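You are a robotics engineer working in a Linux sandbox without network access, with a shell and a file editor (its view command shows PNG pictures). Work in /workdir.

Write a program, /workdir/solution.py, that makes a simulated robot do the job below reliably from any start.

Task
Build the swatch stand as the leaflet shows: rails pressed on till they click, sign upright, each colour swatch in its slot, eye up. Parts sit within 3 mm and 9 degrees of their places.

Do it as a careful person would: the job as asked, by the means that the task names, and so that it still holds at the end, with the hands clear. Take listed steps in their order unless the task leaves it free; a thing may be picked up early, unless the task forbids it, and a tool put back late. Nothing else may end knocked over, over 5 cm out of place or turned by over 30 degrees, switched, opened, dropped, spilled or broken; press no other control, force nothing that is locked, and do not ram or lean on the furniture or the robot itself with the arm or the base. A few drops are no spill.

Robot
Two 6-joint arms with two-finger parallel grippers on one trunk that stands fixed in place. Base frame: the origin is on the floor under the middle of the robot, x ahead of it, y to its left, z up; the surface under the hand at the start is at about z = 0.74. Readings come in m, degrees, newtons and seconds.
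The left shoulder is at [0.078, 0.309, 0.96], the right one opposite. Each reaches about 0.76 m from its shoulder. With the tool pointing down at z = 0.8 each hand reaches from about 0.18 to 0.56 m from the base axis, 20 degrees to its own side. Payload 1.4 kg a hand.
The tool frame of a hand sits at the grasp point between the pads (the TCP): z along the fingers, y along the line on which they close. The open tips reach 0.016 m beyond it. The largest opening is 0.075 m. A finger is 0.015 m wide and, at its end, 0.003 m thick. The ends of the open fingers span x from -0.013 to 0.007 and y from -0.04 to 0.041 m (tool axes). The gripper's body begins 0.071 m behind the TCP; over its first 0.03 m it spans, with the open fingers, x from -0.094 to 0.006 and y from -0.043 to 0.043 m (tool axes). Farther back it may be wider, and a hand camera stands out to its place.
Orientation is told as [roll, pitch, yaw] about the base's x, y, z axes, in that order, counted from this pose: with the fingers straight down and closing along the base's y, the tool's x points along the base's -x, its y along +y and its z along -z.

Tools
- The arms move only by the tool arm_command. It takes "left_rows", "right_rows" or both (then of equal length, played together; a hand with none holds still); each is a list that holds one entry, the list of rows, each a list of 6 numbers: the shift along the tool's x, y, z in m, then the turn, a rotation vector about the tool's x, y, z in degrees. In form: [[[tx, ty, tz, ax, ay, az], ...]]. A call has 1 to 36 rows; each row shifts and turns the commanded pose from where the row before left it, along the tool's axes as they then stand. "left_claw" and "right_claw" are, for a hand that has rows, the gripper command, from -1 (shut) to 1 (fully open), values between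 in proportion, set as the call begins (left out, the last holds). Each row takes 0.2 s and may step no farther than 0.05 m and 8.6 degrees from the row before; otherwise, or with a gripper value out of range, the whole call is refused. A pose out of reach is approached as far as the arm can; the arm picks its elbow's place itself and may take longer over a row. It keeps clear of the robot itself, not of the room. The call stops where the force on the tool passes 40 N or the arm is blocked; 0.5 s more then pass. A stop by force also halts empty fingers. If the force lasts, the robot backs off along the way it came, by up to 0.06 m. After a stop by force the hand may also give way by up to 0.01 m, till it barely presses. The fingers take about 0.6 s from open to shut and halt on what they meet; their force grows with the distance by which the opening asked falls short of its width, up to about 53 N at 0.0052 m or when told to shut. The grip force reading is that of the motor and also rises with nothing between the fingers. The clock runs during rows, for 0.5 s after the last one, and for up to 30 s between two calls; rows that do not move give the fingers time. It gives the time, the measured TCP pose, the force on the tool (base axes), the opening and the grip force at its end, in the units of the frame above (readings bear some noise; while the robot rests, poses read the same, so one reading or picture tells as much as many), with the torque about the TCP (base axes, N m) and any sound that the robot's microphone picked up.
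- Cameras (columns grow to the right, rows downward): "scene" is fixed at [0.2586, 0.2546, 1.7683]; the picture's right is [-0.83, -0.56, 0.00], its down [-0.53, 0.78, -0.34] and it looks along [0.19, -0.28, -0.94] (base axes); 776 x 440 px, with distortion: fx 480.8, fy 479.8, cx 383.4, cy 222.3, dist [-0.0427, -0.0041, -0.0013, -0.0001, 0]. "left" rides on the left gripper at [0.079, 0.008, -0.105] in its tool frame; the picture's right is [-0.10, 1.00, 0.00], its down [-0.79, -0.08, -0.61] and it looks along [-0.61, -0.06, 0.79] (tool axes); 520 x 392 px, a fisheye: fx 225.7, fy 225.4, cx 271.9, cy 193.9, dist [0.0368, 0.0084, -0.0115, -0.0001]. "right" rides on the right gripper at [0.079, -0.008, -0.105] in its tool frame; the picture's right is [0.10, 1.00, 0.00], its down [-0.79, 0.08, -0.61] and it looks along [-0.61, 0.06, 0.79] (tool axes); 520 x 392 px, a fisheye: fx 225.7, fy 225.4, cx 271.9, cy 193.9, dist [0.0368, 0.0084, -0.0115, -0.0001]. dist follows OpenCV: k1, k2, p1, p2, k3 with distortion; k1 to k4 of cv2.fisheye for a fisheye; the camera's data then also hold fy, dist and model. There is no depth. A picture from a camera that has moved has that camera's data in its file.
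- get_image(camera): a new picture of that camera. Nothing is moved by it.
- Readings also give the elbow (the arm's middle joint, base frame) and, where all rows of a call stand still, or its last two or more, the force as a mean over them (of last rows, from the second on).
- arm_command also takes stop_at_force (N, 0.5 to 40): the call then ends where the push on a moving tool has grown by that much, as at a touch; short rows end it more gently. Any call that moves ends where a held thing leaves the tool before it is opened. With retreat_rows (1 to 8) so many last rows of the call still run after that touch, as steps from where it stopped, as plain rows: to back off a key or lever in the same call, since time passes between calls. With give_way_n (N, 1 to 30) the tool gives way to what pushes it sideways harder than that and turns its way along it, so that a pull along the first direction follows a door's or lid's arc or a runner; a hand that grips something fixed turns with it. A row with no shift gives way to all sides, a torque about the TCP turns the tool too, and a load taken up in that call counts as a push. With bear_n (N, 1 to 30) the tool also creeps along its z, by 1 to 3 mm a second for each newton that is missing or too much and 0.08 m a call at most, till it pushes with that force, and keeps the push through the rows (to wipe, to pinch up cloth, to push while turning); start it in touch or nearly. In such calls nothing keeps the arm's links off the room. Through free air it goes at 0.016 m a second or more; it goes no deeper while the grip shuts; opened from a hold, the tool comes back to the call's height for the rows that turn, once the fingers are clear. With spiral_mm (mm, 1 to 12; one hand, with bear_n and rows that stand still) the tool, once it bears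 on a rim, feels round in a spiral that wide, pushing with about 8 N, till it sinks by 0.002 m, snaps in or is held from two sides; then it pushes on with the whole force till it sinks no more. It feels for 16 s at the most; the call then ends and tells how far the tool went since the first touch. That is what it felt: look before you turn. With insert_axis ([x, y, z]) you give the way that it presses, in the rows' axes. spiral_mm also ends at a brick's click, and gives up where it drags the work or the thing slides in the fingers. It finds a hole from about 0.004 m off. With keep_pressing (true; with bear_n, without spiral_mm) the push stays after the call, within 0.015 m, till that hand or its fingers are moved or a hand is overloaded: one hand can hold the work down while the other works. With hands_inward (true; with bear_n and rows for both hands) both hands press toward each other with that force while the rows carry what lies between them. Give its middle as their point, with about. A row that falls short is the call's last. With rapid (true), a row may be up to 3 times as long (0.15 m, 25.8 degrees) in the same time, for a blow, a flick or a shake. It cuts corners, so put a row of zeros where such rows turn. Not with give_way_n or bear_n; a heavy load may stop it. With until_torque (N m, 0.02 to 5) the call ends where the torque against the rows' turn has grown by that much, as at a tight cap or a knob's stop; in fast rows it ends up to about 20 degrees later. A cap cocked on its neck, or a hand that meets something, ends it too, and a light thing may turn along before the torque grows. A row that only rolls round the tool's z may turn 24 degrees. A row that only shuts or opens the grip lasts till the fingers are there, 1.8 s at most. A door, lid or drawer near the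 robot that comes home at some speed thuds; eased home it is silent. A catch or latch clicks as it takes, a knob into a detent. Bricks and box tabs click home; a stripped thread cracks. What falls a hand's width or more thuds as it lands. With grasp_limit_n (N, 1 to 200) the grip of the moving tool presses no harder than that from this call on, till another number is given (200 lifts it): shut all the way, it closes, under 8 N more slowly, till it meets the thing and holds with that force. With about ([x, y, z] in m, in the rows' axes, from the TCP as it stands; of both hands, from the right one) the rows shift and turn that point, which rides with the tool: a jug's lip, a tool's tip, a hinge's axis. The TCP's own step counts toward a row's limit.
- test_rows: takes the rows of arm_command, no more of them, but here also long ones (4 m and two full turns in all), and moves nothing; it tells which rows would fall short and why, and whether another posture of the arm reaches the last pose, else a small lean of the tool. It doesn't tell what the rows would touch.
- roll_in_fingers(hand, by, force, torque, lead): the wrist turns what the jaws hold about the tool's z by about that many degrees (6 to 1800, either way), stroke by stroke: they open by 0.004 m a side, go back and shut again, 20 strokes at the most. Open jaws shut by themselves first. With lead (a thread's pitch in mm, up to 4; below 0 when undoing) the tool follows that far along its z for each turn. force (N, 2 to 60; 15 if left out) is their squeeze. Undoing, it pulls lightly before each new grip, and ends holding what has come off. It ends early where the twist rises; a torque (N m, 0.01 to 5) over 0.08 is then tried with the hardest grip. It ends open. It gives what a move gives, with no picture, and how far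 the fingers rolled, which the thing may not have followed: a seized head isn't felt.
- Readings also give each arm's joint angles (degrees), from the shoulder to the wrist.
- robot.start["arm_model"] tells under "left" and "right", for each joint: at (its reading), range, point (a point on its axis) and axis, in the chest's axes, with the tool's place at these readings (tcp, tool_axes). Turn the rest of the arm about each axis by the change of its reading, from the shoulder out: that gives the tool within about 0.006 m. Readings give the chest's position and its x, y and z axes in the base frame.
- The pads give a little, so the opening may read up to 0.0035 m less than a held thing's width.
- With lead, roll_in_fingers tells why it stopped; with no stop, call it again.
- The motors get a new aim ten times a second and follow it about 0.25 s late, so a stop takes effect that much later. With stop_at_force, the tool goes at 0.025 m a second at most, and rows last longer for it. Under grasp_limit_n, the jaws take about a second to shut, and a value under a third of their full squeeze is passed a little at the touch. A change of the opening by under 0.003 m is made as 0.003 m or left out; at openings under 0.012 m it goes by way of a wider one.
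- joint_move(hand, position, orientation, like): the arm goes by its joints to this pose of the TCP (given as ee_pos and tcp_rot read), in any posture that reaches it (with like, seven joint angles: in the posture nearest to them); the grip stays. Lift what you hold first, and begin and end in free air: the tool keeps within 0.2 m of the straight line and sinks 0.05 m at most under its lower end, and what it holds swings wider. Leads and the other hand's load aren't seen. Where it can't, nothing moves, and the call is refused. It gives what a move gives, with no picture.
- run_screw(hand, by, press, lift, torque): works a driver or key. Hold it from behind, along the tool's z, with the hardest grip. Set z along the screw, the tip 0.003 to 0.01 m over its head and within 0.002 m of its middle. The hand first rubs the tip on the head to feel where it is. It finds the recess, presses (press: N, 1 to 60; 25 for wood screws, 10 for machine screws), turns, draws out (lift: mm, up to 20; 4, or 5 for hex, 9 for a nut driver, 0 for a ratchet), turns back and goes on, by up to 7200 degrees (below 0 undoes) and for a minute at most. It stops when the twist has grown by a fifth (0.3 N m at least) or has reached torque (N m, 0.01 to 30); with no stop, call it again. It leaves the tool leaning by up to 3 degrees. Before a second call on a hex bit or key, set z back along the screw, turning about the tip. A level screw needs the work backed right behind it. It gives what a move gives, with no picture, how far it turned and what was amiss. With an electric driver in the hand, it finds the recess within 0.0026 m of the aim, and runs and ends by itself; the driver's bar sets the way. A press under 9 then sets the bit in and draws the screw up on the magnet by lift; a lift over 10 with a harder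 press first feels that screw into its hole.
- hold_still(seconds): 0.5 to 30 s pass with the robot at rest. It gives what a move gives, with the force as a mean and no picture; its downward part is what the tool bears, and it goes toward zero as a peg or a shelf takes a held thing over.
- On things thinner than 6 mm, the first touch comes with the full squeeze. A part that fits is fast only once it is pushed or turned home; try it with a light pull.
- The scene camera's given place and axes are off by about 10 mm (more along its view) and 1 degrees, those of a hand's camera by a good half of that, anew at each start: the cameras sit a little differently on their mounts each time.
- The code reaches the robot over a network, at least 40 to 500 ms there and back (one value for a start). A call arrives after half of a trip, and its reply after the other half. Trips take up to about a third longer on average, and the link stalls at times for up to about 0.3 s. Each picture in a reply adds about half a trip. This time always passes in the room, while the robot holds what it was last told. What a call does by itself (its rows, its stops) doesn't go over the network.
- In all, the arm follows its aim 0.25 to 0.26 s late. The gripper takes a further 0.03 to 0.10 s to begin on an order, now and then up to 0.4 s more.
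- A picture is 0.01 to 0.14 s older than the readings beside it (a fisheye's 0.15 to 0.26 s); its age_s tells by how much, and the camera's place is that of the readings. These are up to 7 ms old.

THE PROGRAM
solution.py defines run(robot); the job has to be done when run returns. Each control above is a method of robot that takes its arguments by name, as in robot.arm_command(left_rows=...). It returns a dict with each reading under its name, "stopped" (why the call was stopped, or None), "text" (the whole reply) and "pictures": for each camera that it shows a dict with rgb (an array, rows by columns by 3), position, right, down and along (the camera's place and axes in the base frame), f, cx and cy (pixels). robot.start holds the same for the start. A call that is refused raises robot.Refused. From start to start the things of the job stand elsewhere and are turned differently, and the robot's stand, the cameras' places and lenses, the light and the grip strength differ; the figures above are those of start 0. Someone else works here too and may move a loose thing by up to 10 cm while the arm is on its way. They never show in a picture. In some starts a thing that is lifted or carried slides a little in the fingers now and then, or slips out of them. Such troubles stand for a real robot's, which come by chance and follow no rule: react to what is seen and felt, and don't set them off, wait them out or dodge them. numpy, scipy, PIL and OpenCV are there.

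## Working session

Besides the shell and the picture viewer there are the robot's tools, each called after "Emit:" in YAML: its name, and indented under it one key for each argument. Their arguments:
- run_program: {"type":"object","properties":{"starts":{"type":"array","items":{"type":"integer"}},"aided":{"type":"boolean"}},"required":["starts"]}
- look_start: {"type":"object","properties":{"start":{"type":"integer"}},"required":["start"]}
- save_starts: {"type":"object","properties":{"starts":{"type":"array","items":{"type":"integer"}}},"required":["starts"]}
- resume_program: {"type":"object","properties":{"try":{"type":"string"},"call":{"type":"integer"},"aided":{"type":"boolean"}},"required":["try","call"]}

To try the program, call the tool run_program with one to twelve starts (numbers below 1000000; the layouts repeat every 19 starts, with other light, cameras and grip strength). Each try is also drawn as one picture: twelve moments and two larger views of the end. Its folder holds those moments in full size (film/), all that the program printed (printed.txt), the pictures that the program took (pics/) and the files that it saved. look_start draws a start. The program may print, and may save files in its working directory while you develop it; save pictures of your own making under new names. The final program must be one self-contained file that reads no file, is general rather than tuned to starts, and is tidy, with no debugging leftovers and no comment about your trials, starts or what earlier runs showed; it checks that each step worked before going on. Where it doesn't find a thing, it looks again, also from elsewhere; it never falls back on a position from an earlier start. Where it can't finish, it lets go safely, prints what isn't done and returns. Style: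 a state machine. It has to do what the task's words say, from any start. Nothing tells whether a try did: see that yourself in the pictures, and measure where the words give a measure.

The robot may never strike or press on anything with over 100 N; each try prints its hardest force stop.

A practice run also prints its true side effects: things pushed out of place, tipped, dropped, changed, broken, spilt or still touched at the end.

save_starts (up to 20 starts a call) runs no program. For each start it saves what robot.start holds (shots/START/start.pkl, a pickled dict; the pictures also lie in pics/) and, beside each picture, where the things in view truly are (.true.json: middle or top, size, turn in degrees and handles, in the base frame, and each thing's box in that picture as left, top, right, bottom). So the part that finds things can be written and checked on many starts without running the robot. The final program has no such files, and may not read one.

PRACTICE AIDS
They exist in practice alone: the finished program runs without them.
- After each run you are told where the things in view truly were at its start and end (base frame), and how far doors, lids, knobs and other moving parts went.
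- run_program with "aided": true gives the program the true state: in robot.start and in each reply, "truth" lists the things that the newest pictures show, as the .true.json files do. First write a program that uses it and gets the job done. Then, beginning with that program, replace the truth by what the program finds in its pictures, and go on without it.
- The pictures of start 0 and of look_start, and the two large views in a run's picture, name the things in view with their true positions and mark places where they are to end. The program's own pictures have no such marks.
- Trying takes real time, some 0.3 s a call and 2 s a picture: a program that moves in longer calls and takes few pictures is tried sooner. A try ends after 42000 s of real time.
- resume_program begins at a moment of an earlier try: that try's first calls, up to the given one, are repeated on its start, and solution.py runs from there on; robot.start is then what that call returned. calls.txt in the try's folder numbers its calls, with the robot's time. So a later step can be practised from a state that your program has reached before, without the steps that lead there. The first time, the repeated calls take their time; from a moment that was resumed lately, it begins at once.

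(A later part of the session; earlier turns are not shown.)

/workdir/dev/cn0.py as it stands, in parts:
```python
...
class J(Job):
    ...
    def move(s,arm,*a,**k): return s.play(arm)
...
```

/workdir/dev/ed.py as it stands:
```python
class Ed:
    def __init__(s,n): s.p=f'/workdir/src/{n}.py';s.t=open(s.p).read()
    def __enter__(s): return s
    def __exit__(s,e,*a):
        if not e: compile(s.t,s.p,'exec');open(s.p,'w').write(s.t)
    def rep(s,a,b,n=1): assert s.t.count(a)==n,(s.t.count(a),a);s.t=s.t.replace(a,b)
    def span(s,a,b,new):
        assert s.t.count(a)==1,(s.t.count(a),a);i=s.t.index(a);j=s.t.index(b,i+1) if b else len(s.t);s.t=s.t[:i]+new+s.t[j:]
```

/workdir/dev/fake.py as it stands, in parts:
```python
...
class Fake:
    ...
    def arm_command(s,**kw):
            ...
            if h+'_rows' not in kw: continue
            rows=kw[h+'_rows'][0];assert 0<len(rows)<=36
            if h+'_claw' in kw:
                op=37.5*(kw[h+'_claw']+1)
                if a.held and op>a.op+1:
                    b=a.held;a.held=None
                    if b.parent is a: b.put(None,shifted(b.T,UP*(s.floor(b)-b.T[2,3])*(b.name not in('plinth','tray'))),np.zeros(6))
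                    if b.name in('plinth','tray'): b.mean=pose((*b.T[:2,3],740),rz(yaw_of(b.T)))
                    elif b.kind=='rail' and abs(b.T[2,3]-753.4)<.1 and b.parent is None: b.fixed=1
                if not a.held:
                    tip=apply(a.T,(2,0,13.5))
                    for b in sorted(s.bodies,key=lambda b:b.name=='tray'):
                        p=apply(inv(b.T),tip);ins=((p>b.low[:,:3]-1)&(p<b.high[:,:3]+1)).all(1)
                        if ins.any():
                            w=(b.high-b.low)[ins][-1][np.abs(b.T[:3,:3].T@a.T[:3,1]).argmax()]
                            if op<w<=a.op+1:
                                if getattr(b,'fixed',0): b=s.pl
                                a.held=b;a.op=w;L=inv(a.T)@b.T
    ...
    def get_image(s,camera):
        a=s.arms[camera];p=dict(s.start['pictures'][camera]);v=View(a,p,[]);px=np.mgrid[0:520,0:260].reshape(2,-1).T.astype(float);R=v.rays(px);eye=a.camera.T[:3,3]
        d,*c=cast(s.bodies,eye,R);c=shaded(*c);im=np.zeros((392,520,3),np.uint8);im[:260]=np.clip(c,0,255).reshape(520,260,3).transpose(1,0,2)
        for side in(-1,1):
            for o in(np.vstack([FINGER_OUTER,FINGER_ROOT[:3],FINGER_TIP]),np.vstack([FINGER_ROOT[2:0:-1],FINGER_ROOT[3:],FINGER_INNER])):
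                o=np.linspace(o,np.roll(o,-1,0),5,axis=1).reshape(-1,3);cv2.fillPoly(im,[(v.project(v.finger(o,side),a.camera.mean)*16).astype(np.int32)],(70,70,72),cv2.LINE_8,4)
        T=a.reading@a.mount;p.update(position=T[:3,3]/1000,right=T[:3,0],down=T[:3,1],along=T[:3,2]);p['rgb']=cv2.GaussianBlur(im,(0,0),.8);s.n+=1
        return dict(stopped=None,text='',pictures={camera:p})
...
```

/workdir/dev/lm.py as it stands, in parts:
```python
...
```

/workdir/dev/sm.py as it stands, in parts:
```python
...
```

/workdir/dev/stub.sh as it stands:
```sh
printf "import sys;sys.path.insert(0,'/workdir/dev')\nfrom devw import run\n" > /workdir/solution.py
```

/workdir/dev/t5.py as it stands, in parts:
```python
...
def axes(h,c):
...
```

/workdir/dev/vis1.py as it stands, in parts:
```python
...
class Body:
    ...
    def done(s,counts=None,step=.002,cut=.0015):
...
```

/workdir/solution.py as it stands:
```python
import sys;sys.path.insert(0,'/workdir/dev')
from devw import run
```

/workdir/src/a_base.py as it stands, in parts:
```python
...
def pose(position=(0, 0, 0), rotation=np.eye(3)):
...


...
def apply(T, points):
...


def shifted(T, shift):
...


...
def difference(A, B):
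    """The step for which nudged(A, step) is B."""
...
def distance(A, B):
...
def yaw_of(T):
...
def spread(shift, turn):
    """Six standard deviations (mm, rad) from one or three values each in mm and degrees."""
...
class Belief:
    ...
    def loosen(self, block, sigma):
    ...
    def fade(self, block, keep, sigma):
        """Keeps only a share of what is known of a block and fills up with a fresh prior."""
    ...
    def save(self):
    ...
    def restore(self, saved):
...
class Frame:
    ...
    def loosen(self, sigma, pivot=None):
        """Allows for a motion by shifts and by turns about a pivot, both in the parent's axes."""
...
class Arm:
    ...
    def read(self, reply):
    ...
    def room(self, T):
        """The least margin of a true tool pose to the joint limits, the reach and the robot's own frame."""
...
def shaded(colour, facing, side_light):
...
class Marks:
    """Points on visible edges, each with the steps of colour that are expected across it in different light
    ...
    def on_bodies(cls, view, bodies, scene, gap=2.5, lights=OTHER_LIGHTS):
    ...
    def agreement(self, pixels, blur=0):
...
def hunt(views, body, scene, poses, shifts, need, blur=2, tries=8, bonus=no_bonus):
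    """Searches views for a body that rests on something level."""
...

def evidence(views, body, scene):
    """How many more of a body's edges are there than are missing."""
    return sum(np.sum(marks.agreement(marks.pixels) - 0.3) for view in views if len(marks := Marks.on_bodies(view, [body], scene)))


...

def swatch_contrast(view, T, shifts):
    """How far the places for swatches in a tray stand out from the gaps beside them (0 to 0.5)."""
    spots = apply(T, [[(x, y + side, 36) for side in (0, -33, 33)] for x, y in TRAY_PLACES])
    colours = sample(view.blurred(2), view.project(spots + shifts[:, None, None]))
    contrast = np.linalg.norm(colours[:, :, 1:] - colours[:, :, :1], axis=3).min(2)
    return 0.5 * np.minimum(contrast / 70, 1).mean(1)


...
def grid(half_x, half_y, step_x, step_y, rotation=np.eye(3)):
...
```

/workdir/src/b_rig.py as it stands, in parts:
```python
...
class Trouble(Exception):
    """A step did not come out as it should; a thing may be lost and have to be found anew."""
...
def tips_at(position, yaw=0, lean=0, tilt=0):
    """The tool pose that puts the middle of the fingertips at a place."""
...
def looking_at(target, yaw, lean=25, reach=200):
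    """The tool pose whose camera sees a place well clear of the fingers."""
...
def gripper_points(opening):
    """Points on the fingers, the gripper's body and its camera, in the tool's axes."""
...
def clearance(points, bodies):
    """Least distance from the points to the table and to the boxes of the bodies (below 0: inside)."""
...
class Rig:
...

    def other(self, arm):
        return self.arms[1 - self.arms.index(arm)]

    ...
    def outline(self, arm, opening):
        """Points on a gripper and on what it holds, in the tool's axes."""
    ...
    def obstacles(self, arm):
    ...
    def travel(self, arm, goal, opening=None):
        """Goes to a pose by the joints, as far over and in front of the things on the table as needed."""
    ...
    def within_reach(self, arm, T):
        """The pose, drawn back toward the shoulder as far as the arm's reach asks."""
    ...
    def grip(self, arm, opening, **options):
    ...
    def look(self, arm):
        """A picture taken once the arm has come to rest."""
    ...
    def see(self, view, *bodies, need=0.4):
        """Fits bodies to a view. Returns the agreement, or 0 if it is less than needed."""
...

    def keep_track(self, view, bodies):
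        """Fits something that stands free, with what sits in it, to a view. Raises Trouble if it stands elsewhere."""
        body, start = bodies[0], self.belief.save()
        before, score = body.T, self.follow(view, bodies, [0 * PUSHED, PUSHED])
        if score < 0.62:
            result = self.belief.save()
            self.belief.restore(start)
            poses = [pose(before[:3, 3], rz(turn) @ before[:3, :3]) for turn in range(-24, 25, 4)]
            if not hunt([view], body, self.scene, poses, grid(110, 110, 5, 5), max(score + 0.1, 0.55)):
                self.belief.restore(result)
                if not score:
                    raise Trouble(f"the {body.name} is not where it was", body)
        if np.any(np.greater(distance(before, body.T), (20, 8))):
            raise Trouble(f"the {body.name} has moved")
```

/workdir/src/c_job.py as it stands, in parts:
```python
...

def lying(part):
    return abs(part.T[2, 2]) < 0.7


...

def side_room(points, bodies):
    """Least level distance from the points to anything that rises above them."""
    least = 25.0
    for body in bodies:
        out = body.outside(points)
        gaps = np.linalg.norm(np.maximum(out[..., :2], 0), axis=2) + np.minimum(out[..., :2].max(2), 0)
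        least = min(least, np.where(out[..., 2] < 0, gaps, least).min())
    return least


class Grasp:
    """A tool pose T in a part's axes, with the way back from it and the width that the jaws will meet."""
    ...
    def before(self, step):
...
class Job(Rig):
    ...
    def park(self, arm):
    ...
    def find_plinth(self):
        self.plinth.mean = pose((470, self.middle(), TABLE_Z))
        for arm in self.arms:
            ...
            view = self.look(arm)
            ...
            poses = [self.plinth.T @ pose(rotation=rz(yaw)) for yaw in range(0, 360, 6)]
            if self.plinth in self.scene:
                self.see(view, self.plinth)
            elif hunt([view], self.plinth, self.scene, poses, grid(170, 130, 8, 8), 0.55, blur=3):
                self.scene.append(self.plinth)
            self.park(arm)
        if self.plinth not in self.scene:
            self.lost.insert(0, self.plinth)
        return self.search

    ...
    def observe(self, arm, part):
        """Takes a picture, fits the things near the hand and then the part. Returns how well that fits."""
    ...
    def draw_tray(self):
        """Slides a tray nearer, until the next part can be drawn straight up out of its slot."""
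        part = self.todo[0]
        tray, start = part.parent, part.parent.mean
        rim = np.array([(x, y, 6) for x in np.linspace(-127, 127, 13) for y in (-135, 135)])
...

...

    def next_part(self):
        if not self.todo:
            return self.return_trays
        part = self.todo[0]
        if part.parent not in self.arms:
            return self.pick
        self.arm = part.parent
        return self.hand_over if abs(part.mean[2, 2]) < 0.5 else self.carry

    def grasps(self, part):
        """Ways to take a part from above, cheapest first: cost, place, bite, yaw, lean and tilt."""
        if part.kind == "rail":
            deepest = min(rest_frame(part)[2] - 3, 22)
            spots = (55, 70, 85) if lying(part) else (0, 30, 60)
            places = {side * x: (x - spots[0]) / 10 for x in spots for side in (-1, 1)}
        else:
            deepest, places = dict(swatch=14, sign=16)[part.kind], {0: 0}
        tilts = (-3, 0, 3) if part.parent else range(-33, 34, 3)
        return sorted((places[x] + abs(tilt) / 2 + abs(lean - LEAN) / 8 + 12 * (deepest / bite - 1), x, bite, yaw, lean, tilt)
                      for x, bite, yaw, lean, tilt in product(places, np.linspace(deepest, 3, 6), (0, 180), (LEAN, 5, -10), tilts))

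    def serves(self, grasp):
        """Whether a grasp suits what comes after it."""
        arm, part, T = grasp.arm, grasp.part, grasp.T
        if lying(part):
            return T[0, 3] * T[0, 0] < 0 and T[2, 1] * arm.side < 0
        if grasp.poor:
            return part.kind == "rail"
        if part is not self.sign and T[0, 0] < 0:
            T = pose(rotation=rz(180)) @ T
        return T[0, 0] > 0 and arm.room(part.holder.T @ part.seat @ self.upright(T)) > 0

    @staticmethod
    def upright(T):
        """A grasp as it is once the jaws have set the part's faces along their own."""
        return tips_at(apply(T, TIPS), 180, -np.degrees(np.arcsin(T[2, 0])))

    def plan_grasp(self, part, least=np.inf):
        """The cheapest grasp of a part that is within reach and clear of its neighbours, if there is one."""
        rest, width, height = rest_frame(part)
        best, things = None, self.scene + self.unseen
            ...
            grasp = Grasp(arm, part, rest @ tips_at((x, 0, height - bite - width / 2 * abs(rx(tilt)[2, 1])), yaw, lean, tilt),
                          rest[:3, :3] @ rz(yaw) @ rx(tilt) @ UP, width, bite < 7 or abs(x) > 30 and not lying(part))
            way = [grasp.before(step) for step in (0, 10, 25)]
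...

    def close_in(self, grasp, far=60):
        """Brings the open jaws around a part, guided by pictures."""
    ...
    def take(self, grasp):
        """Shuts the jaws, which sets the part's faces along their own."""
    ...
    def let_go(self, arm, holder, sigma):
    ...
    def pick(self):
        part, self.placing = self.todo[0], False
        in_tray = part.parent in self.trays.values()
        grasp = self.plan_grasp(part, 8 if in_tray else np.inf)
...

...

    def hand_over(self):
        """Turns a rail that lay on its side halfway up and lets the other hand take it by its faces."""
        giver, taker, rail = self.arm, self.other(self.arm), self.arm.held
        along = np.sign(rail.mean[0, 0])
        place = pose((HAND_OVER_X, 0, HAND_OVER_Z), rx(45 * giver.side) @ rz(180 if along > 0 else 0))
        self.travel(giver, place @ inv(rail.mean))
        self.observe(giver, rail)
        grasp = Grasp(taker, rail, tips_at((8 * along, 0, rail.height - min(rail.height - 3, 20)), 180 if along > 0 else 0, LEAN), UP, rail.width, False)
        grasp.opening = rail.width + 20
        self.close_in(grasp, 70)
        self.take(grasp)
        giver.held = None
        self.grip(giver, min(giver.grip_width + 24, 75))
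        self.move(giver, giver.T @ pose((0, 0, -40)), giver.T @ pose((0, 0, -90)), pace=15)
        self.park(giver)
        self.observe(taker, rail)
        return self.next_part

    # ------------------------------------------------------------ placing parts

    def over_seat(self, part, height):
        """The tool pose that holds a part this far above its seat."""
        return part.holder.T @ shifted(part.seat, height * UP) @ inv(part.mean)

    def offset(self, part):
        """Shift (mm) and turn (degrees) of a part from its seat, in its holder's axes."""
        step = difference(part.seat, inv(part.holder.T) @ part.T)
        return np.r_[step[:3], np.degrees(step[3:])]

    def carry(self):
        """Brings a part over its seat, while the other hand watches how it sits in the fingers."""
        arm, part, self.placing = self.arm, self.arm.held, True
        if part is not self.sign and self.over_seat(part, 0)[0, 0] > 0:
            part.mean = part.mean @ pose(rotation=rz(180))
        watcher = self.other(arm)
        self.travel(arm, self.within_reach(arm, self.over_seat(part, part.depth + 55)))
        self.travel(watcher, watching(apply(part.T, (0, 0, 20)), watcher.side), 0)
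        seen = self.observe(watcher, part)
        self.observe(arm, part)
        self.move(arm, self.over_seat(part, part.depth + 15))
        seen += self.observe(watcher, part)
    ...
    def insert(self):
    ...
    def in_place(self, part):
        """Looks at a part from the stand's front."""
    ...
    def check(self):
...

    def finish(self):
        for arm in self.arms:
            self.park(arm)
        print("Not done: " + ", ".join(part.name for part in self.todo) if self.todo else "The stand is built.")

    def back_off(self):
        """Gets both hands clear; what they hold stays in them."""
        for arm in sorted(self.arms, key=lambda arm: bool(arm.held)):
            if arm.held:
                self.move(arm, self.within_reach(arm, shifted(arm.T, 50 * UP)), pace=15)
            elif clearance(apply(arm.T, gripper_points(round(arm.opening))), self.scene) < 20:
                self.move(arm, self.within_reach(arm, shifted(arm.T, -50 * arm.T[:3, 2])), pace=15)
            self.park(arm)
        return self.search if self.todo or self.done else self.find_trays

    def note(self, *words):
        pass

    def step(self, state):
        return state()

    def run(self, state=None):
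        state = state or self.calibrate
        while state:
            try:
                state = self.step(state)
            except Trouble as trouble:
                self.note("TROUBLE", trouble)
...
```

```bash
cd /workdir/dev; python3 - <<'E'
from ed import Ed
with Ed('a_base') as e:
    e.span("def evidence(","def swatch_contrast(","")
with Ed('b_rig') as e:
    e.rep('''    def keep_track(self''','''    def turn_over(self, view, part, margin):
        """Fits a part to a view as it is and turned over about its middle, which leaves its outline much the same.
        Keeps the way that explains more edges, and returns whether that is the turned one."""
        start, results, middle = self.belief.save(), [], part.height / 2 * UP
        for turn, doubt in ((np.eye(3), 0), (rx(180), margin)):
            part.mean = part.mean @ pose(middle, turn) @ pose(-middle)
            part.loosen(spread(1, 1))
            if self.see(view, part, need=0.5):
                marks = Marks.on_bodies(view, [part], self.scene)
                results.append((np.sum(marks.agreement(marks.pixels) - 0.3) - doubt, bool(doubt), self.belief.save()))
            self.belief.restore(start)
        self.note("turn", [r[:2] for r in results])
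        _, turned, result = max(results, key=lambda result: result[0], default=(0, False, start))
        self.belief.restore(result)
        return turned

    def keep_track(self''')
    e.rep('''    def other(self, arm):''','''    def note(self, *words):
        pass

    def other(self, arm):''')
with Ed('c_job') as e:
    e.rep('''    def note(self, *words):
        pass

''','')
    e.span("def lying(part):","def side_room(",'''def standing(part):
    return part.T[2, 2] > 0.7


def rest_frame(part, up=UP):
    """A frame (in the part's axes) under the middle of the face that is down, and the part's width and height there."""
    size, local = (part.high[0] - part.low[0])[:3], up @ part.T[:3, :3]
    k = np.argmax(np.abs(local) * (part.kind == "swatch", 1, 1))
    z = np.sign(local[k]) * np.eye(3)[k]
    x = np.eye(3)[2 if part.kind == "swatch" and k < 2 else 0]
    y = np.cross(z, x)
    return pose(part.height / 2 * UP - size[k] / 2 * z, np.array([x, y, z]).T), size @ np.abs(y), size[k]


''')
    e.span("    def next_part(self):","    @staticmethod",'''    def next_part(self):
        if not self.todo:
            return self.return_trays
        part = self.todo[0]
        if part.parent not in self.arms:
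            return self.pick if standing(part) else self.read_part
        self.arm = part.parent
        if part.mean[2, 2] < -0.7:
            return self.carry
        return self.hand_over if self.rights(self.arm, part, inv(part.mean)) else self.set_down

    def read_part(self):
        """Looks at a part that lies to see which way its slots or its eye point."""
        part = self.todo[0]
        middle, things = apply(part.T, part.height / 2 * UP), self.scene + self.unseen
        for turn, reach, side, arm in product((0, 25, -25, 50, -50), (190, 230), (90, -90), self.arms):
            T = looking_at(middle, yaw_of(part.T) + side + turn, 25, reach)
            if arm.room(T) > 5 and clearance(apply(T, gripper_points(75)), things) > 10:
                self.park(self.other(arm))
                self.travel(arm, T, 75)
                self.observe(arm, part)
                self.turn_over(self.look(arm), part, 0.1)
                break
        return self.pick

    def grasps(self, part):
        """Ways to take a part from above, cheapest first: cost, place, bite, yaw, lean and tilt."""
        deepest = min(max(rest_frame(part)[2] - 3, 4), dict(rail=22, swatch=14, sign=16)[part.kind])
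        if part.kind == "rail":
            spots = (0, 30, 60) if standing(part) else (55, 70, 85)
            places = {side * x: (x - spots[0]) / 10 for x in spots for side in (-1, 1)}
        else:
            places = {0: 0} if standing(part) else {-12: 0, -18: 1, -5: 2}
        tilts = (-3, 0, 3) if part.parent else range(-33, 34, 3)
        return sorted((places[x] + abs(tilt) / 2 + abs(lean - LEAN) / 8 + 12 * (deepest / bite - 1), x, bite, yaw, lean, tilt)
                      for x, bite, yaw, lean, tilt in product(places, np.linspace(deepest, 3, 6), (0, 180), (LEAN, 5, -10), tilts))

    @staticmethod
    def rights(arm, part, T):
        """Whether handing a part over from a grasp leaves it more upright in the other hand."""
        if part.kind == "rail":
            return T[0, 3] * T[0, 0] < 0 and T[2, 1] * arm.side < 0.5
        return T[2, 0] > 0.7 and T[2, 3] < part.height / 2

    def serves(self, grasp):
        """Whether a grasp suits what comes after it."""
        arm, part, T = grasp.arm, grasp.part, grasp.T
        if not standing(part):
            return self.rights(arm, part, T)
        if grasp.poor:
            return part.kind == "rail"
        if part is not self.sign and T[0, 0] < 0:
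            T = pose(rotation=rz(180)) @ T
        return T[0, 0] > 0 and arm.room(part.holder.T @ part.seat @ self.upright(T)) > 0

''')
    e.rep("width, bite < 7 or abs(x) > 30 and not lying(part))","width, bite < min(7, height - 1) or abs(x) > 30 and standing(part))")
    e.span("    def hand_over(self):","    # ----",'''    def hand_over(self):
        """Turns a part that lay on its side halfway up and lets the other hand take it from its own side."""
        giver, taker, part = self.arm, self.other(self.arm), self.arm.held
        stage = pose((HAND_OVER_X, 0, HAND_OVER_Z), rx(45 * giver.side))
        rest, width, height = rest_frame(part, -giver.side * giver.T[:3, 1] if part.kind == "rail" else part.T[:3, 2])
        place = min((stage @ pose(rotation=rz(yaw)) @ inv(rest) for yaw in (0, 180)), key=lambda T: (T @ inv(part.mean))[2, 2])
        spot = (-8, 0, max(height - 20, 3)) if part.kind == "rail" else (0, 0, height - 14)
        grasp = Grasp(taker, part, inv(place) @ stage @ tips_at(spot, 0, LEAN), rest[:3, 2], width, False)
        grasp.opening = width + 20
        self.travel(giver, place @ inv(part.mean))
        self.observe(giver, part)
        if part.kind == "rail":
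            self.travel(taker, self.within_reach(taker, grasp.before(70)), grasp.opening)
            if self.turn_over(self.look(taker), part, 12):
                raise Trouble(f"the {part.name} is the other way up")
        self.close_in(grasp, 70)
        self.take(grasp)
        giver.held = None
        self.grip(giver, min(giver.grip_width + 24, 75))
        self.move(giver, giver.T @ pose((0, 0, -40)), giver.T @ pose((0, 0, -90)), pace=15)
        self.park(giver)
        self.observe(taker, part)
        return self.next_part

    def put_on_table(self, arm):
        """Sets what a hand holds down on a free place."""
        part = arm.held
        rest = rest_frame(part, -arm.T[:3, 2])[0]
        points, things = self.outline(arm, 60), self.obstacles(arm)
        poses = [pose((x, y * arm.side, TABLE_Z), rz(yaw)) @ inv(rest) @ inv(part.mean)
                 for x, y, yaw in product((310, 270), (290, 350, 230, 410), (90, -90, 0, 180))]
        T = max(poses, key=lambda T: min(arm.room(T), clearance(apply(shifted(T, 25 * UP), points), things),
                                         side_room(apply(T @ part.mean, part.points), things), 15))
        self.park(self.other(arm))
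        self.travel(arm, shifted(T, 50 * UP))
        self.move(arm, shifted(T, -2 * UP), pace=6, free=False)
        part.mean = inv(arm.T) @ T @ part.mean
        self.let_go(arm, None, ON_LEVEL)
        self.move(arm, shifted(arm.T, 60 * UP))
        return part

    def set_down(self):
        """Lays down a part that has to be taken another way."""
        self.observe(self.arm, self.put_on_table(self.arm))
        return self.next_part

''')
    e.rep('''        part, self.placing = self.todo[0], False
''','''        part = self.todo[0]
''')
    e.rep('''        part = self.todo[0]
        if part.parent not in self.arms:''','''        part, self.placing = self.todo[0], False
        if part.parent not in self.arms:''')
    e.span("    def finish(self):","    def step(self",'''    def finish(self):
        for arm in self.arms:
            self.park(arm)

    def give_up(self):
        for arm in self.arms:
            if arm.held:
                self.put_on_table(arm)
        return self.finish

    def back_off(self):
        """Gets both hands clear; what they hold stays in them. After repeated trouble the arms are trusted less."""
        for arm in sorted(self.arms, key=lambda arm: bool(arm.held)):
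            if self.troubles > 1:
                self.belief.fade(arm.block[:12], 0.9, np.r_[OFFSET_SIGMA, SAG_SIGMA])
            if arm.held:
                self.move(arm, self.within_reach(arm, shifted(arm.T, 50 * UP)), pace=15)
            elif clearance(apply(arm.T, gripper_points(round(arm.opening))), self.scene) < 20:
                self.move(arm, self.within_reach(arm, shifted(arm.T, -50 * arm.T[:3, 2])), pace=15)
            self.park(arm)
        if self.troubles > PATIENCE:
            return self.give_up
        return self.search if self.todo or self.done else self.find_trays

''')
    e.span("            except Trouble as trouble:",None,'''            except (Trouble, self.robot.Refused) as trouble:
                self.note("TROUBLE", trouble)
                self.troubles += 1
                lost = getattr(trouble, "lost", None)
                if lost and lost.parent not in self.arms and lost not in self.lost:
                    self.lost.append(lost)
                state = self.back_off if self.troubles <= PATIENCE + 3 else None
        if self.todo or not self.done:
            print("Not done:", ", ".join(part.name for part in self.todo) or "everything")
''')
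    e.rep('''            if self.plinth in self.scene:
                self.see(view, self.plinth)
''','''            if self.plinth in self.scene:
                self.keep_track(view, [self.plinth])
''')
    e.rep("        if self.plinth not in self.scene:\n            self.lost.insert(0, self.plinth)","        if self.plinth not in self.scene:\n            self.lost.insert(0, self.plinth)")
with open('fake.py') as f: t=f.read()
t=t.replace("c=shaded(*c);","c=shaded(*c,SIDE_LIGHT);");open('fake.py','w').write(t)
E
grep -n "lying(" ../src/*.py; export OMP_NUM_THREADS=1; (timeout 560 python3 fake.py 11 200 | tail -3 & timeout 560 python3 fake.py 1 200 | tail -3; wait); python3 sm.py fake_start1
```

```text
RuntimeError: call limit

calls 201
RuntimeError: call limit

calls 201
** fake_start1
 !24 find_plinth: the plinth has moved! draw-p ; 42 lowR l ; 55 lowR l in-0.1 <snap> |0.58 z-0.6 r0.1 ; 80 middR r in-0.1 <snap> |0.0 z-0. r0. !105 check: the middle rail is not in its place! loc middle rail 0.98 ; 116 middR r !126 carry: the plinth is not where it was! loc plinth 0.0 [343.4 loc plinth 0.0 [343.4 loc plinth 0.0 [343.4 loc plinth 0.0 [343.4 loc plinth 0.0 [343.4 loc plinth 0.0 [343.4 loc plinth 0.0 [343.4 !132 search: the plinth is not to be seen! loc plinth 0.0 [343.4 loc plinth 0.0 [343.4 loc plinth 0.0 [343.4
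    if s.n>s.limit: raise RuntimeError('call limit')
RuntimeError: call limit
end 200 t 198.0 cpu 255.02 plinth [343.4  -7.9 740.2] 179.7
** fake_start11
 !24 find_plinth: the plinth has moved! draw-p ; 42 lowR l in-0.1 <snap> |0.59 z-0.9 r0.1 ; 71 middR r in0.1 <snap> |0.87 z-0.6 r0.2 ; 112 highR l in-0.2 <snap> |0.46 z-0.4 r0.1 ; 139 whit r in-0.4 |0.61 z0.4 r-1.6 ; 164 grey l in-0.3 |0.85 z0.5 r-0.1 ; 190 brow r
    if s.n>s.limit: raise RuntimeError('call limit')
RuntimeError: call limit
end 200 t 199.0 cpu 104.79 plinth [341.1  -6.  740.2] 179.59
** fake_start13
 draw-p ; 42 lowR l in-0.4 <snap> |0.93 z-0.7 r0. ; 71 middR r in0.1 <snap> |0.95 z0.5 r-0. ; 98 highR l in-0.2 <snap> |0.94 z-0.6 r0.2 ; 126 whit r in-0.4 |0.77 z0.8 r-0.9 ; 151 grey l in-0.4 |0.84 z0. r-0.4 ; 178 brow r in-0. |0.88 z-0.9 r0.2 ; 204 blac r in-0. |0.91 z-1.3 r0.5 ; 231 gree r in-0.3 |0.89 z0.9 r-1.1 ; 257 teal l in-0.3 |0.9 z0.5 r-0.2 ; 282 blue l in-0.3 |0.91 z-0.3 r-0.1 ; 309 purp l in-0.1 |0.9 z-0.8 r1.2 ; 334 red r in-0.2 |0.9 z1.3 r-1.1 ; 360 oran l in-0.3 |0.91 z0.6 r1.1 ; 385 yell l in-0.1 |0.9 z0. r0.9 ; 410 pink r in-0.1 |0.88 z-0.5 r-0.3 draw-t ; 449 sign r in-0.5 |0.97 z0.1 r0.5 draw-t i.7/0.8 i.89/1. i.9/1.3 i.85/-1.3 i.9/0.5 i.91/0.5 i.97/0.2 i.88/-0.6 i.91/-0.2 i.9/0. i.92/-1.6 i.91/-0.7 i.89/-0.2
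end 516 t 515.0 cpu 148.33 plinth [332.4  34.9 740.1] 179.95
```

```bash
cd /workdir/dev; python3 - <<'E'
from ed import Ed
with Ed('b_rig') as e:
    e.span("            if not hunt([view], body",None,'''            if not hunt([view], body, self.scene, poses, grid(110, 110, 5, 5), max(score + 0.1, 0.55)):
                self.belief.restore(result)
                if not score:
                    raise Trouble(f"the {body.name} is not where it was", body)
            elif np.any(np.greater(distance(before, body.T), (15, 6))):
                raise Trouble(f"the {body.name} has moved")
''')
E
grep -n -A12 "== 7[0-9] check" ../runs/fake_start1/say.txt | head -30;  grep -n -B8 "TROUBLE" ../runs/fake_start1/say.txt | sed -n 10,34p; python3 pv.py fake_start1 1.7 2 80 107 128 fake_start11 139
```

```text
135:== 78 check t 77.0 cpu 55.63
136-   79 l to [369.4 211.4 787.7] err [0.  0.7 0.1] [-0.  -0.1  0.1] F [1. 1. 0.] op 0.0
137-   see 80 plinth 0.91 OK 212 d [-0.4 -0.7  0.7] [-0.1 -0.  -0. ]
138-   see 80 low rail 0.58 OK 203 d [ 0.   0.2 -0.8] [-0.1  0.4  0.1]
139-  # left 0.58 [ 0.  -0.2 -0.6  0.1 -0.2  0.1]
140-== 80 next_part t 78.0 cpu 56.34
141-== 80 pick t 78.0 cpu 56.34
142-  # grasp middle rail 0.09 right 38.0 [  0.  22. 180.  20.   0.   8.]
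143-   81 l to [330. 340. 930.] err [-0.2  0.2  0.8] [-0.   0.   0.3] F [1. 1. 0.] op 0.0
144-   82 r to [ 558.4 -251.5  828.4] err [-0.2 -0.5  0.3] [0.2 0.1 0. ] F [-1.  1. -0.] op 38.0
145-   see 83 tray+ 0.97 OK 969 d [-1.2 -0.6 -0.8] [ 0.2 -0.   0. ]
146-   see 83 middle rail 0.99 OK 280 d [ 0.  -0.1 -0.1] [0. 0. 0.]
147-   84 r to [ 556.8 -252.8  793.3] err [-0.4 -0.4 -1.1] [0.1 0.1 0. ] F [-1.  1. -0.] op 38.0
--
187-   104 r play  [333.6   4.2 779.4] F [-1.1, 0.8, -0.2] op 36.0  
188-   105 r to [333.6   4.2 824.4] err [0.3 0.8 1.9] [ 0.2 -0.1 -0. ] F [-1.  1. -0.] op 36.0
189-== 105 check t 104.0 cpu 68.33
190-   106 l to [364.3 162.6 803.8] err [-0.8 -0.1 -0.9] [0.  0.2 0.1] F [1. 1. 0.] op 0.0
191-   see 107 plinth+ 0.4 OK 738 d [ 3.4 -0.1  0.3] [-0.  -0.1  0.2]
192-   see 107 plinth+ 0.39 FAIL 734 d [0. 0. 0.] [0. 0. 0.]
193-   see 107 middle rail 0.23 FAIL 170 d [0. 0. 0.] [0. 0. 0.]
194-  # left 0.0 [-0. -0. -0.  0.  0.  0.]
195:  # TROUBLE the middle rail is not in its place
--
230-   125 r to [334.4   3.6 795.2] err [0.5 0.8 1.9] [ 0.1 -0.2 -0.1] F [-1.  1. -0.] op 22.0
231-   126 r to [334.4   3.6 842.2] err [0.2 0.5 1.9] [ 0.1 -0.2  0.1] F [-1.  1. -0.] op 22.0
232-== 126 next_part t 125.0 cpu 85.89
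233-== 126 carry t 125.0 cpu 85.89
234-   127 r to [341.4   6.1 841. ] err [ 1.5 -0.5 -0.4] [-0.  -0.1 -0.1] F [-1.  1. -0.] op 22.0
235-   128 l to [370.2 161.6 860. ] err [-0.7 -0.6 -0.9] [ 0.1  0.1 -0.1] F [1. 1. 0.] op 0.0
236-   see 129 plinth+ 0.1 FAIL 693 d [0. 0. 0.] [0. 0. 0.]
237-   see 129 plinth+ 0.11 FAIL 693 d [0. 0. 0.] [0. 0. 0.]
238:  # TROUBLE the plinth is not where it was
--
300-   see 171 tray+ 0.93 OK 75 d [-0.2 -0.  -0. ] [ 0.  0. -0.]
301-   172 l to [511.  288.1 896.5] err [-0.6 -0.5 -0.1] [ 0.   0.1 -0. ] F [1. 1. 0.] op 75.0
302-   see 173 tray+ 0.95 OK 485 d [ 0.  -0.3  0. ] [-0.  -0.   0.1]
303-   see 173 tray+ 0.0 FAIL 0 d [0. 0. 0.] [0. 0. 0.]
```

View /workdir/v/a.png

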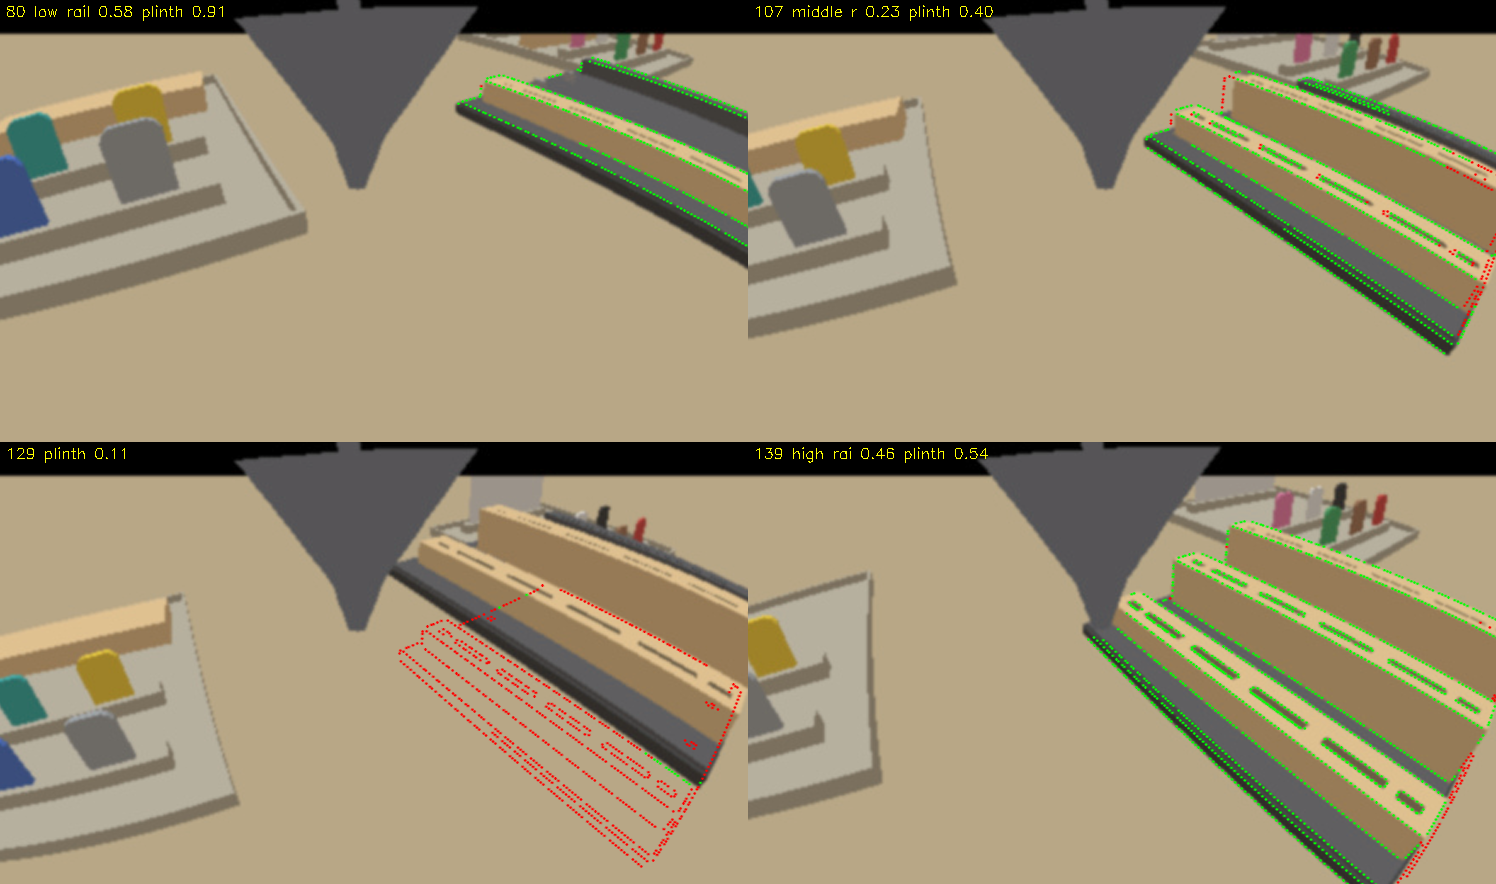

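```bash
cd /workdir/dev; python3 - <<'E'
from ed import Ed
with Ed('c_job') as e:
    e.rep('''        self.clicks = 0
        self.move(arm, self.over_seat(part, part.depth + 4))''','''        self.move(arm, self.over_seat(part, part.depth + 4))''')
    e.span("    def check(self):","    # ----",'''    def check(self):
        """A rail has shown by its click that it is home; anything else has to be seen in its place."""
        part = self.todo[0]
        if part.kind == "rail":
            self.plinth.bars.append((shifted(part.seat, max(part.height - 16, 4) * UP), part.width))
        elif not self.in_place(part):
            raise Trouble(f"the {part.name} is not in its place", part)
        self.done.append(self.todo.pop(0))
        self.troubles = self.clicks = 0
        return self.next_part

''')
    e.rep('''        seen, offset = self.observe(left, part), self.offset(part)
        self.note("left", seen, offset)
        return seen and np.all(np.abs(offset) < (2.5, 2.5, 4, 8.5, 5, 5))
''','''        seen = self.observe(left, part)
        self.note("left", seen, self.offset(part))
        return seen and self.at_seat(part)
''')
    e.rep('''    def carry(self):''','''    def at_seat(self, part):
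        return np.all(np.abs(self.offset(part)) < ((3, 3, 7, 8, 4, 3) if part.kind == "rail" else (2.5, 2.5, 4, 8.5, 5, 5)))

    def carry(self):''')
    e.rep('''        """Shift (mm) and turn (degrees) of a part from its seat, in its holder's axes."""
        step = difference(part.seat, inv(part.holder.T) @ part.T)
''','''        """Shift (mm) and turn (degrees) of a part from its seat, in its holder's axes."""
        T = inv(part.holder.T) @ part.T
        step = difference(part.seat, T @ pose(rotation=rz(180 * (T[0, 0] < 0 and part is not self.sign))))
''')
    e.rep('''        if part.parent not in self.arms:
            return self.pick if''','''        if part.parent not in self.arms:
            if part.kind != "rail" and self.at_seat(part):
                part.put(part.holder, part.seat, LET_GO)
                return self.check
            return self.pick if''')
    e.rep('''        self.take(grasp)
        if grasp.poor:''','''        self.take(grasp)
        if part.kind == "rail" and self.at_seat(part):
            return self.press
        if grasp.poor:''')
E
OMP_NUM_THREADS=1 timeout 560 python3 fake.py 1 200 | tail -3; python3 sm.py fake_start1; sh stub.sh; ls resume.txt
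```

```text
RuntimeError: call limit

calls 201
** fake_start1
 draw-p ; 42 lowR l ; 55 lowR l in-0.1 <snap> ; 78 middR r in-0.1 <snap> ; 107 highR l !131 carry: the plinth is not where it was! loc plinth 0.55 [343.6 !144 carry: the plinth is not where it was! loc plinth 0.57 [343.5 !157 carry: the plinth is not where it was! loc plinth 0.56 [343.5 !170 carry: the plinth is not where it was! loc plinth 0.57 [343.6 !183 carry: the plinth is not where it was! loc plinth 0.59 [343.5 !196 carry: the plinth is not where it was!
    if s.n>s.limit: raise RuntimeError('call limit')
RuntimeError: call limit
end 200 t 199.0 cpu 172.02 plinth [343.5  -8.2 740.1] 179.73
** fake_start11
 !24 find_plinth: the plinth has moved! draw-p ; 42 lowR l in-0.1 <snap> |0.59 z-0.9 r0.1 ; 71 middR r in0.1 <snap> |0.87 z-0.6 r0.2 ; 112 highR l in-0.2 <snap> |0.46 z-0.4 r0.1 ; 139 whit r in-0.4 |0.61 z0.4 r-1.6 ; 164 grey l in-0.3 |0.85 z0.5 r-0.1 ; 190 brow r
    if s.n>s.limit: raise RuntimeError('call limit')
RuntimeError: call limit
end 200 t 199.0 cpu 104.79 plinth [341.1  -6.  740.2] 179.59
** fake_start13
 draw-p ; 42 lowR l in-0.4 <snap> |0.93 z-0.7 r0. ; 71 middR r in0.1 <snap> |0.95 z0.5 r-0. ; 98 highR l in-0.2 <snap> |0.94 z-0.6 r0.2 ; 126 whit r in-0.4 |0.77 z0.8 r-0.9 ; 151 grey l in-0.4 |0.84 z0. r-0.4 ; 178 brow r in-0. |0.88 z-0.9 r0.2 ; 204 blac r in-0. |0.91 z-1.3 r0.5 ; 231 gree r in-0.3 |0.89 z0.9 r-1.1 ; 257 teal l in-0.3 |0.9 z0.5 r-0.2 ; 282 blue l in-0.3 |0.91 z-0.3 r-0.1 ; 309 purp l in-0.1 |0.9 z-0.8 r1.2 ; 334 red r in-0.2 |0.9 z1.3 r-1.1 ; 360 oran l in-0.3 |0.91 z0.6 r1.1 ; 385 yell l in-0.1 |0.9 z0. r0.9 ; 410 pink r in-0.1 |0.88 z-0.5 r-0.3 draw-t ; 449 sign r in-0.5 |0.97 z0.1 r0.5 draw-t i.7/0.8 i.89/1. i.9/1.3 i.85/-1.3 i.9/0.5 i.91/0.5 i.97/0.2 i.88/-0.6 i.91/-0.2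 i.9/0. i.92/-1.6 i.91/-0.7 i.89/-0.2
end 516 t 515.0 cpu 148.33 plinth [332.4  34.9 740.1] 179.95
ls: cannot access 'resume.txt': No such file or directory
```

```bash
cd /workdir/dev; python3 - <<'E'
t=open('fake.py').read()
t=t.replace("b.parent is None: b.fixed=1","b.parent is None:\n                        b.fixed=1;L=inv(s.pl.T)@b.T;print(b.name,L[:3,3]-(0,RAIL_Y[b.name.split()[0]],13.4));b.mean=s.pl.T@pose((0,RAIL_Y[b.name.split()[0]],13.4))")
open('fake.py','w').write(t)
E
OMP_NUM_THREADS=1 timeout 560 python3 fake.py 1 170 | grep -v '^ ' | tail -8; python3 sm.py fake_start1 | head -2
```

```text
low rail [ 3.9 -2.1 -0. ]
middle rail [ 2.   4.5 -0. ]
high rail [ 3.7  2.6 -0. ]
RuntimeError: call limit

calls 171
** fake_start1
 draw-p ; 42 lowR l ; 55 lowR l in-0.1 <snap> ; 78 middR r in-0.2 <snap> ; 107 highR l in-0. <snap> ; 145 whit r in-0.2 |0.7 z0. r0.8 ; 170 grey l
```

```bash
cd /workdir/dev; grep "let go\|# in \|# off" ../runs/fake_start1/say.txt | head -9; grep "let go" ../runs/fake_start13/say.txt | head -3; grep -A22 "== 6[0-9] carry" ../runs/fake_start1/say.txt
```

```text
  # off [ 0.9  0.4 12.  -0.1 -0.1 -0.3]
  # in [ 0.7  0.7 -0.1 -0.  -0.  -0.3]
  # let go [ 3.8 -2.   1.7 -0.6 -0.7 -0.3]
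  # off [-0.2  0.8 12.  -0.  -0.2  0. ]
  # in [-1.3  1.3 -0.2  0.2  0.1 -0.1]
  # let go [ 1.8  4.4  1.8  0.8 -0.6 -0.1]
  # off [-0.1  0.3 12.4  0.   0.1 -0.1]
  # in [-0.2 -0.2 -0.  -0.   0.1 -0.1]
  # let go [ 3.4  2.3  1.8  0.5 -0.7 -0. ]
  # let go [ 4.8 -2.4  1.2 -0.6 -0.9 -0.3]
  # let go [ 3.9  2.8  2.1  0.7 -0.7  0.1]
  # let go [ 3.  -3.9  1.9 -0.7 -0.8 -0.1]
== 64 carry t 63.0 cpu 60.52
   65 l to [343.5  55.7 833.6] err [-1. -1. -0.] [-0.1  0.1 -0.3] F [1. 1. 0.] op 22.0
   66 r to [ 368.8 -101.3  860.2] err [-0.3  0.5 -1.1] [-0.1  0.  -0.1] F [-1.  1. -0.] op 0.0
   see 67 plinth 0.92 OK 552 d [-1.4  0.1  0.1] [ 0.2 -0.   0. ]
   see 67 low rail 0.98 OK 168 d [-0.   0.2 -0.6] [ 0.2 -0.1  0.1]
   see 68 plinth 0.95 OK 486 d [-0.1  0.2  0. ] [ 0. -0.  0.]
   see 68 low rail 0.99 OK 230 d [ 0.3  0.1 -0. ] [-0.1  0.  -0.1]
   69 l to [342.8  55.4 793.8] err [ 0.   0.7 -1.1] [-0.   0.2  0.2] F [1. 1. 0.] op 22.0
   see 70 plinth 0.91 OK 491 d [-0.  0. -0.] [ 0. -0. -0.]
   see 70 low rail 0.99 OK 223 d [-0.2  0.  -0.3] [ 0.1 -0.  -0. ]
   see 71 plinth 0.96 OK 481 d [-0.1 -0.2  0.2] [-0.1  0.  -0. ]
   see 71 low rail 0.99 OK 230 d [0. 0. 0.] [-0.  0.  0.]
== 71 insert t 68.0 cpu 64.11
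   72 l to [342.8  55.4 782.9] err [-0.8 -0.5 -0.4] [ 0.   0.1 -0.3] F [1. 1. 0.] op 22.0
   see 73 plinth 0.96 OK 491 d [ 0.1 -0.1  0.2] [-0. -0.  0.]
   see 73 low rail 0.99 OK 231 d [-0.  0.  0.] [0. 0. 0.]
  # off [ 0.9  0.4 12.  -0.1 -0.1 -0.3]
   74 l to [342.9  55.4 770.3] err [-0.7 -0.7 -0.1] [ 0.   0.  -0.3] F [1. 1. 0.] op 22.0
  # in [ 0.7  0.7 -0.1 -0.  -0.  -0.3]
== 74 feel t 73.0 cpu 64.99
== 74 press t 73.0 cpu 64.99
   75 l play  [338.4  57.9 766.4] F [0.6, 0.9, 0.4] op 22.0  ['heard: snap']
== 75 release t 74.0 cpu 65.01
```

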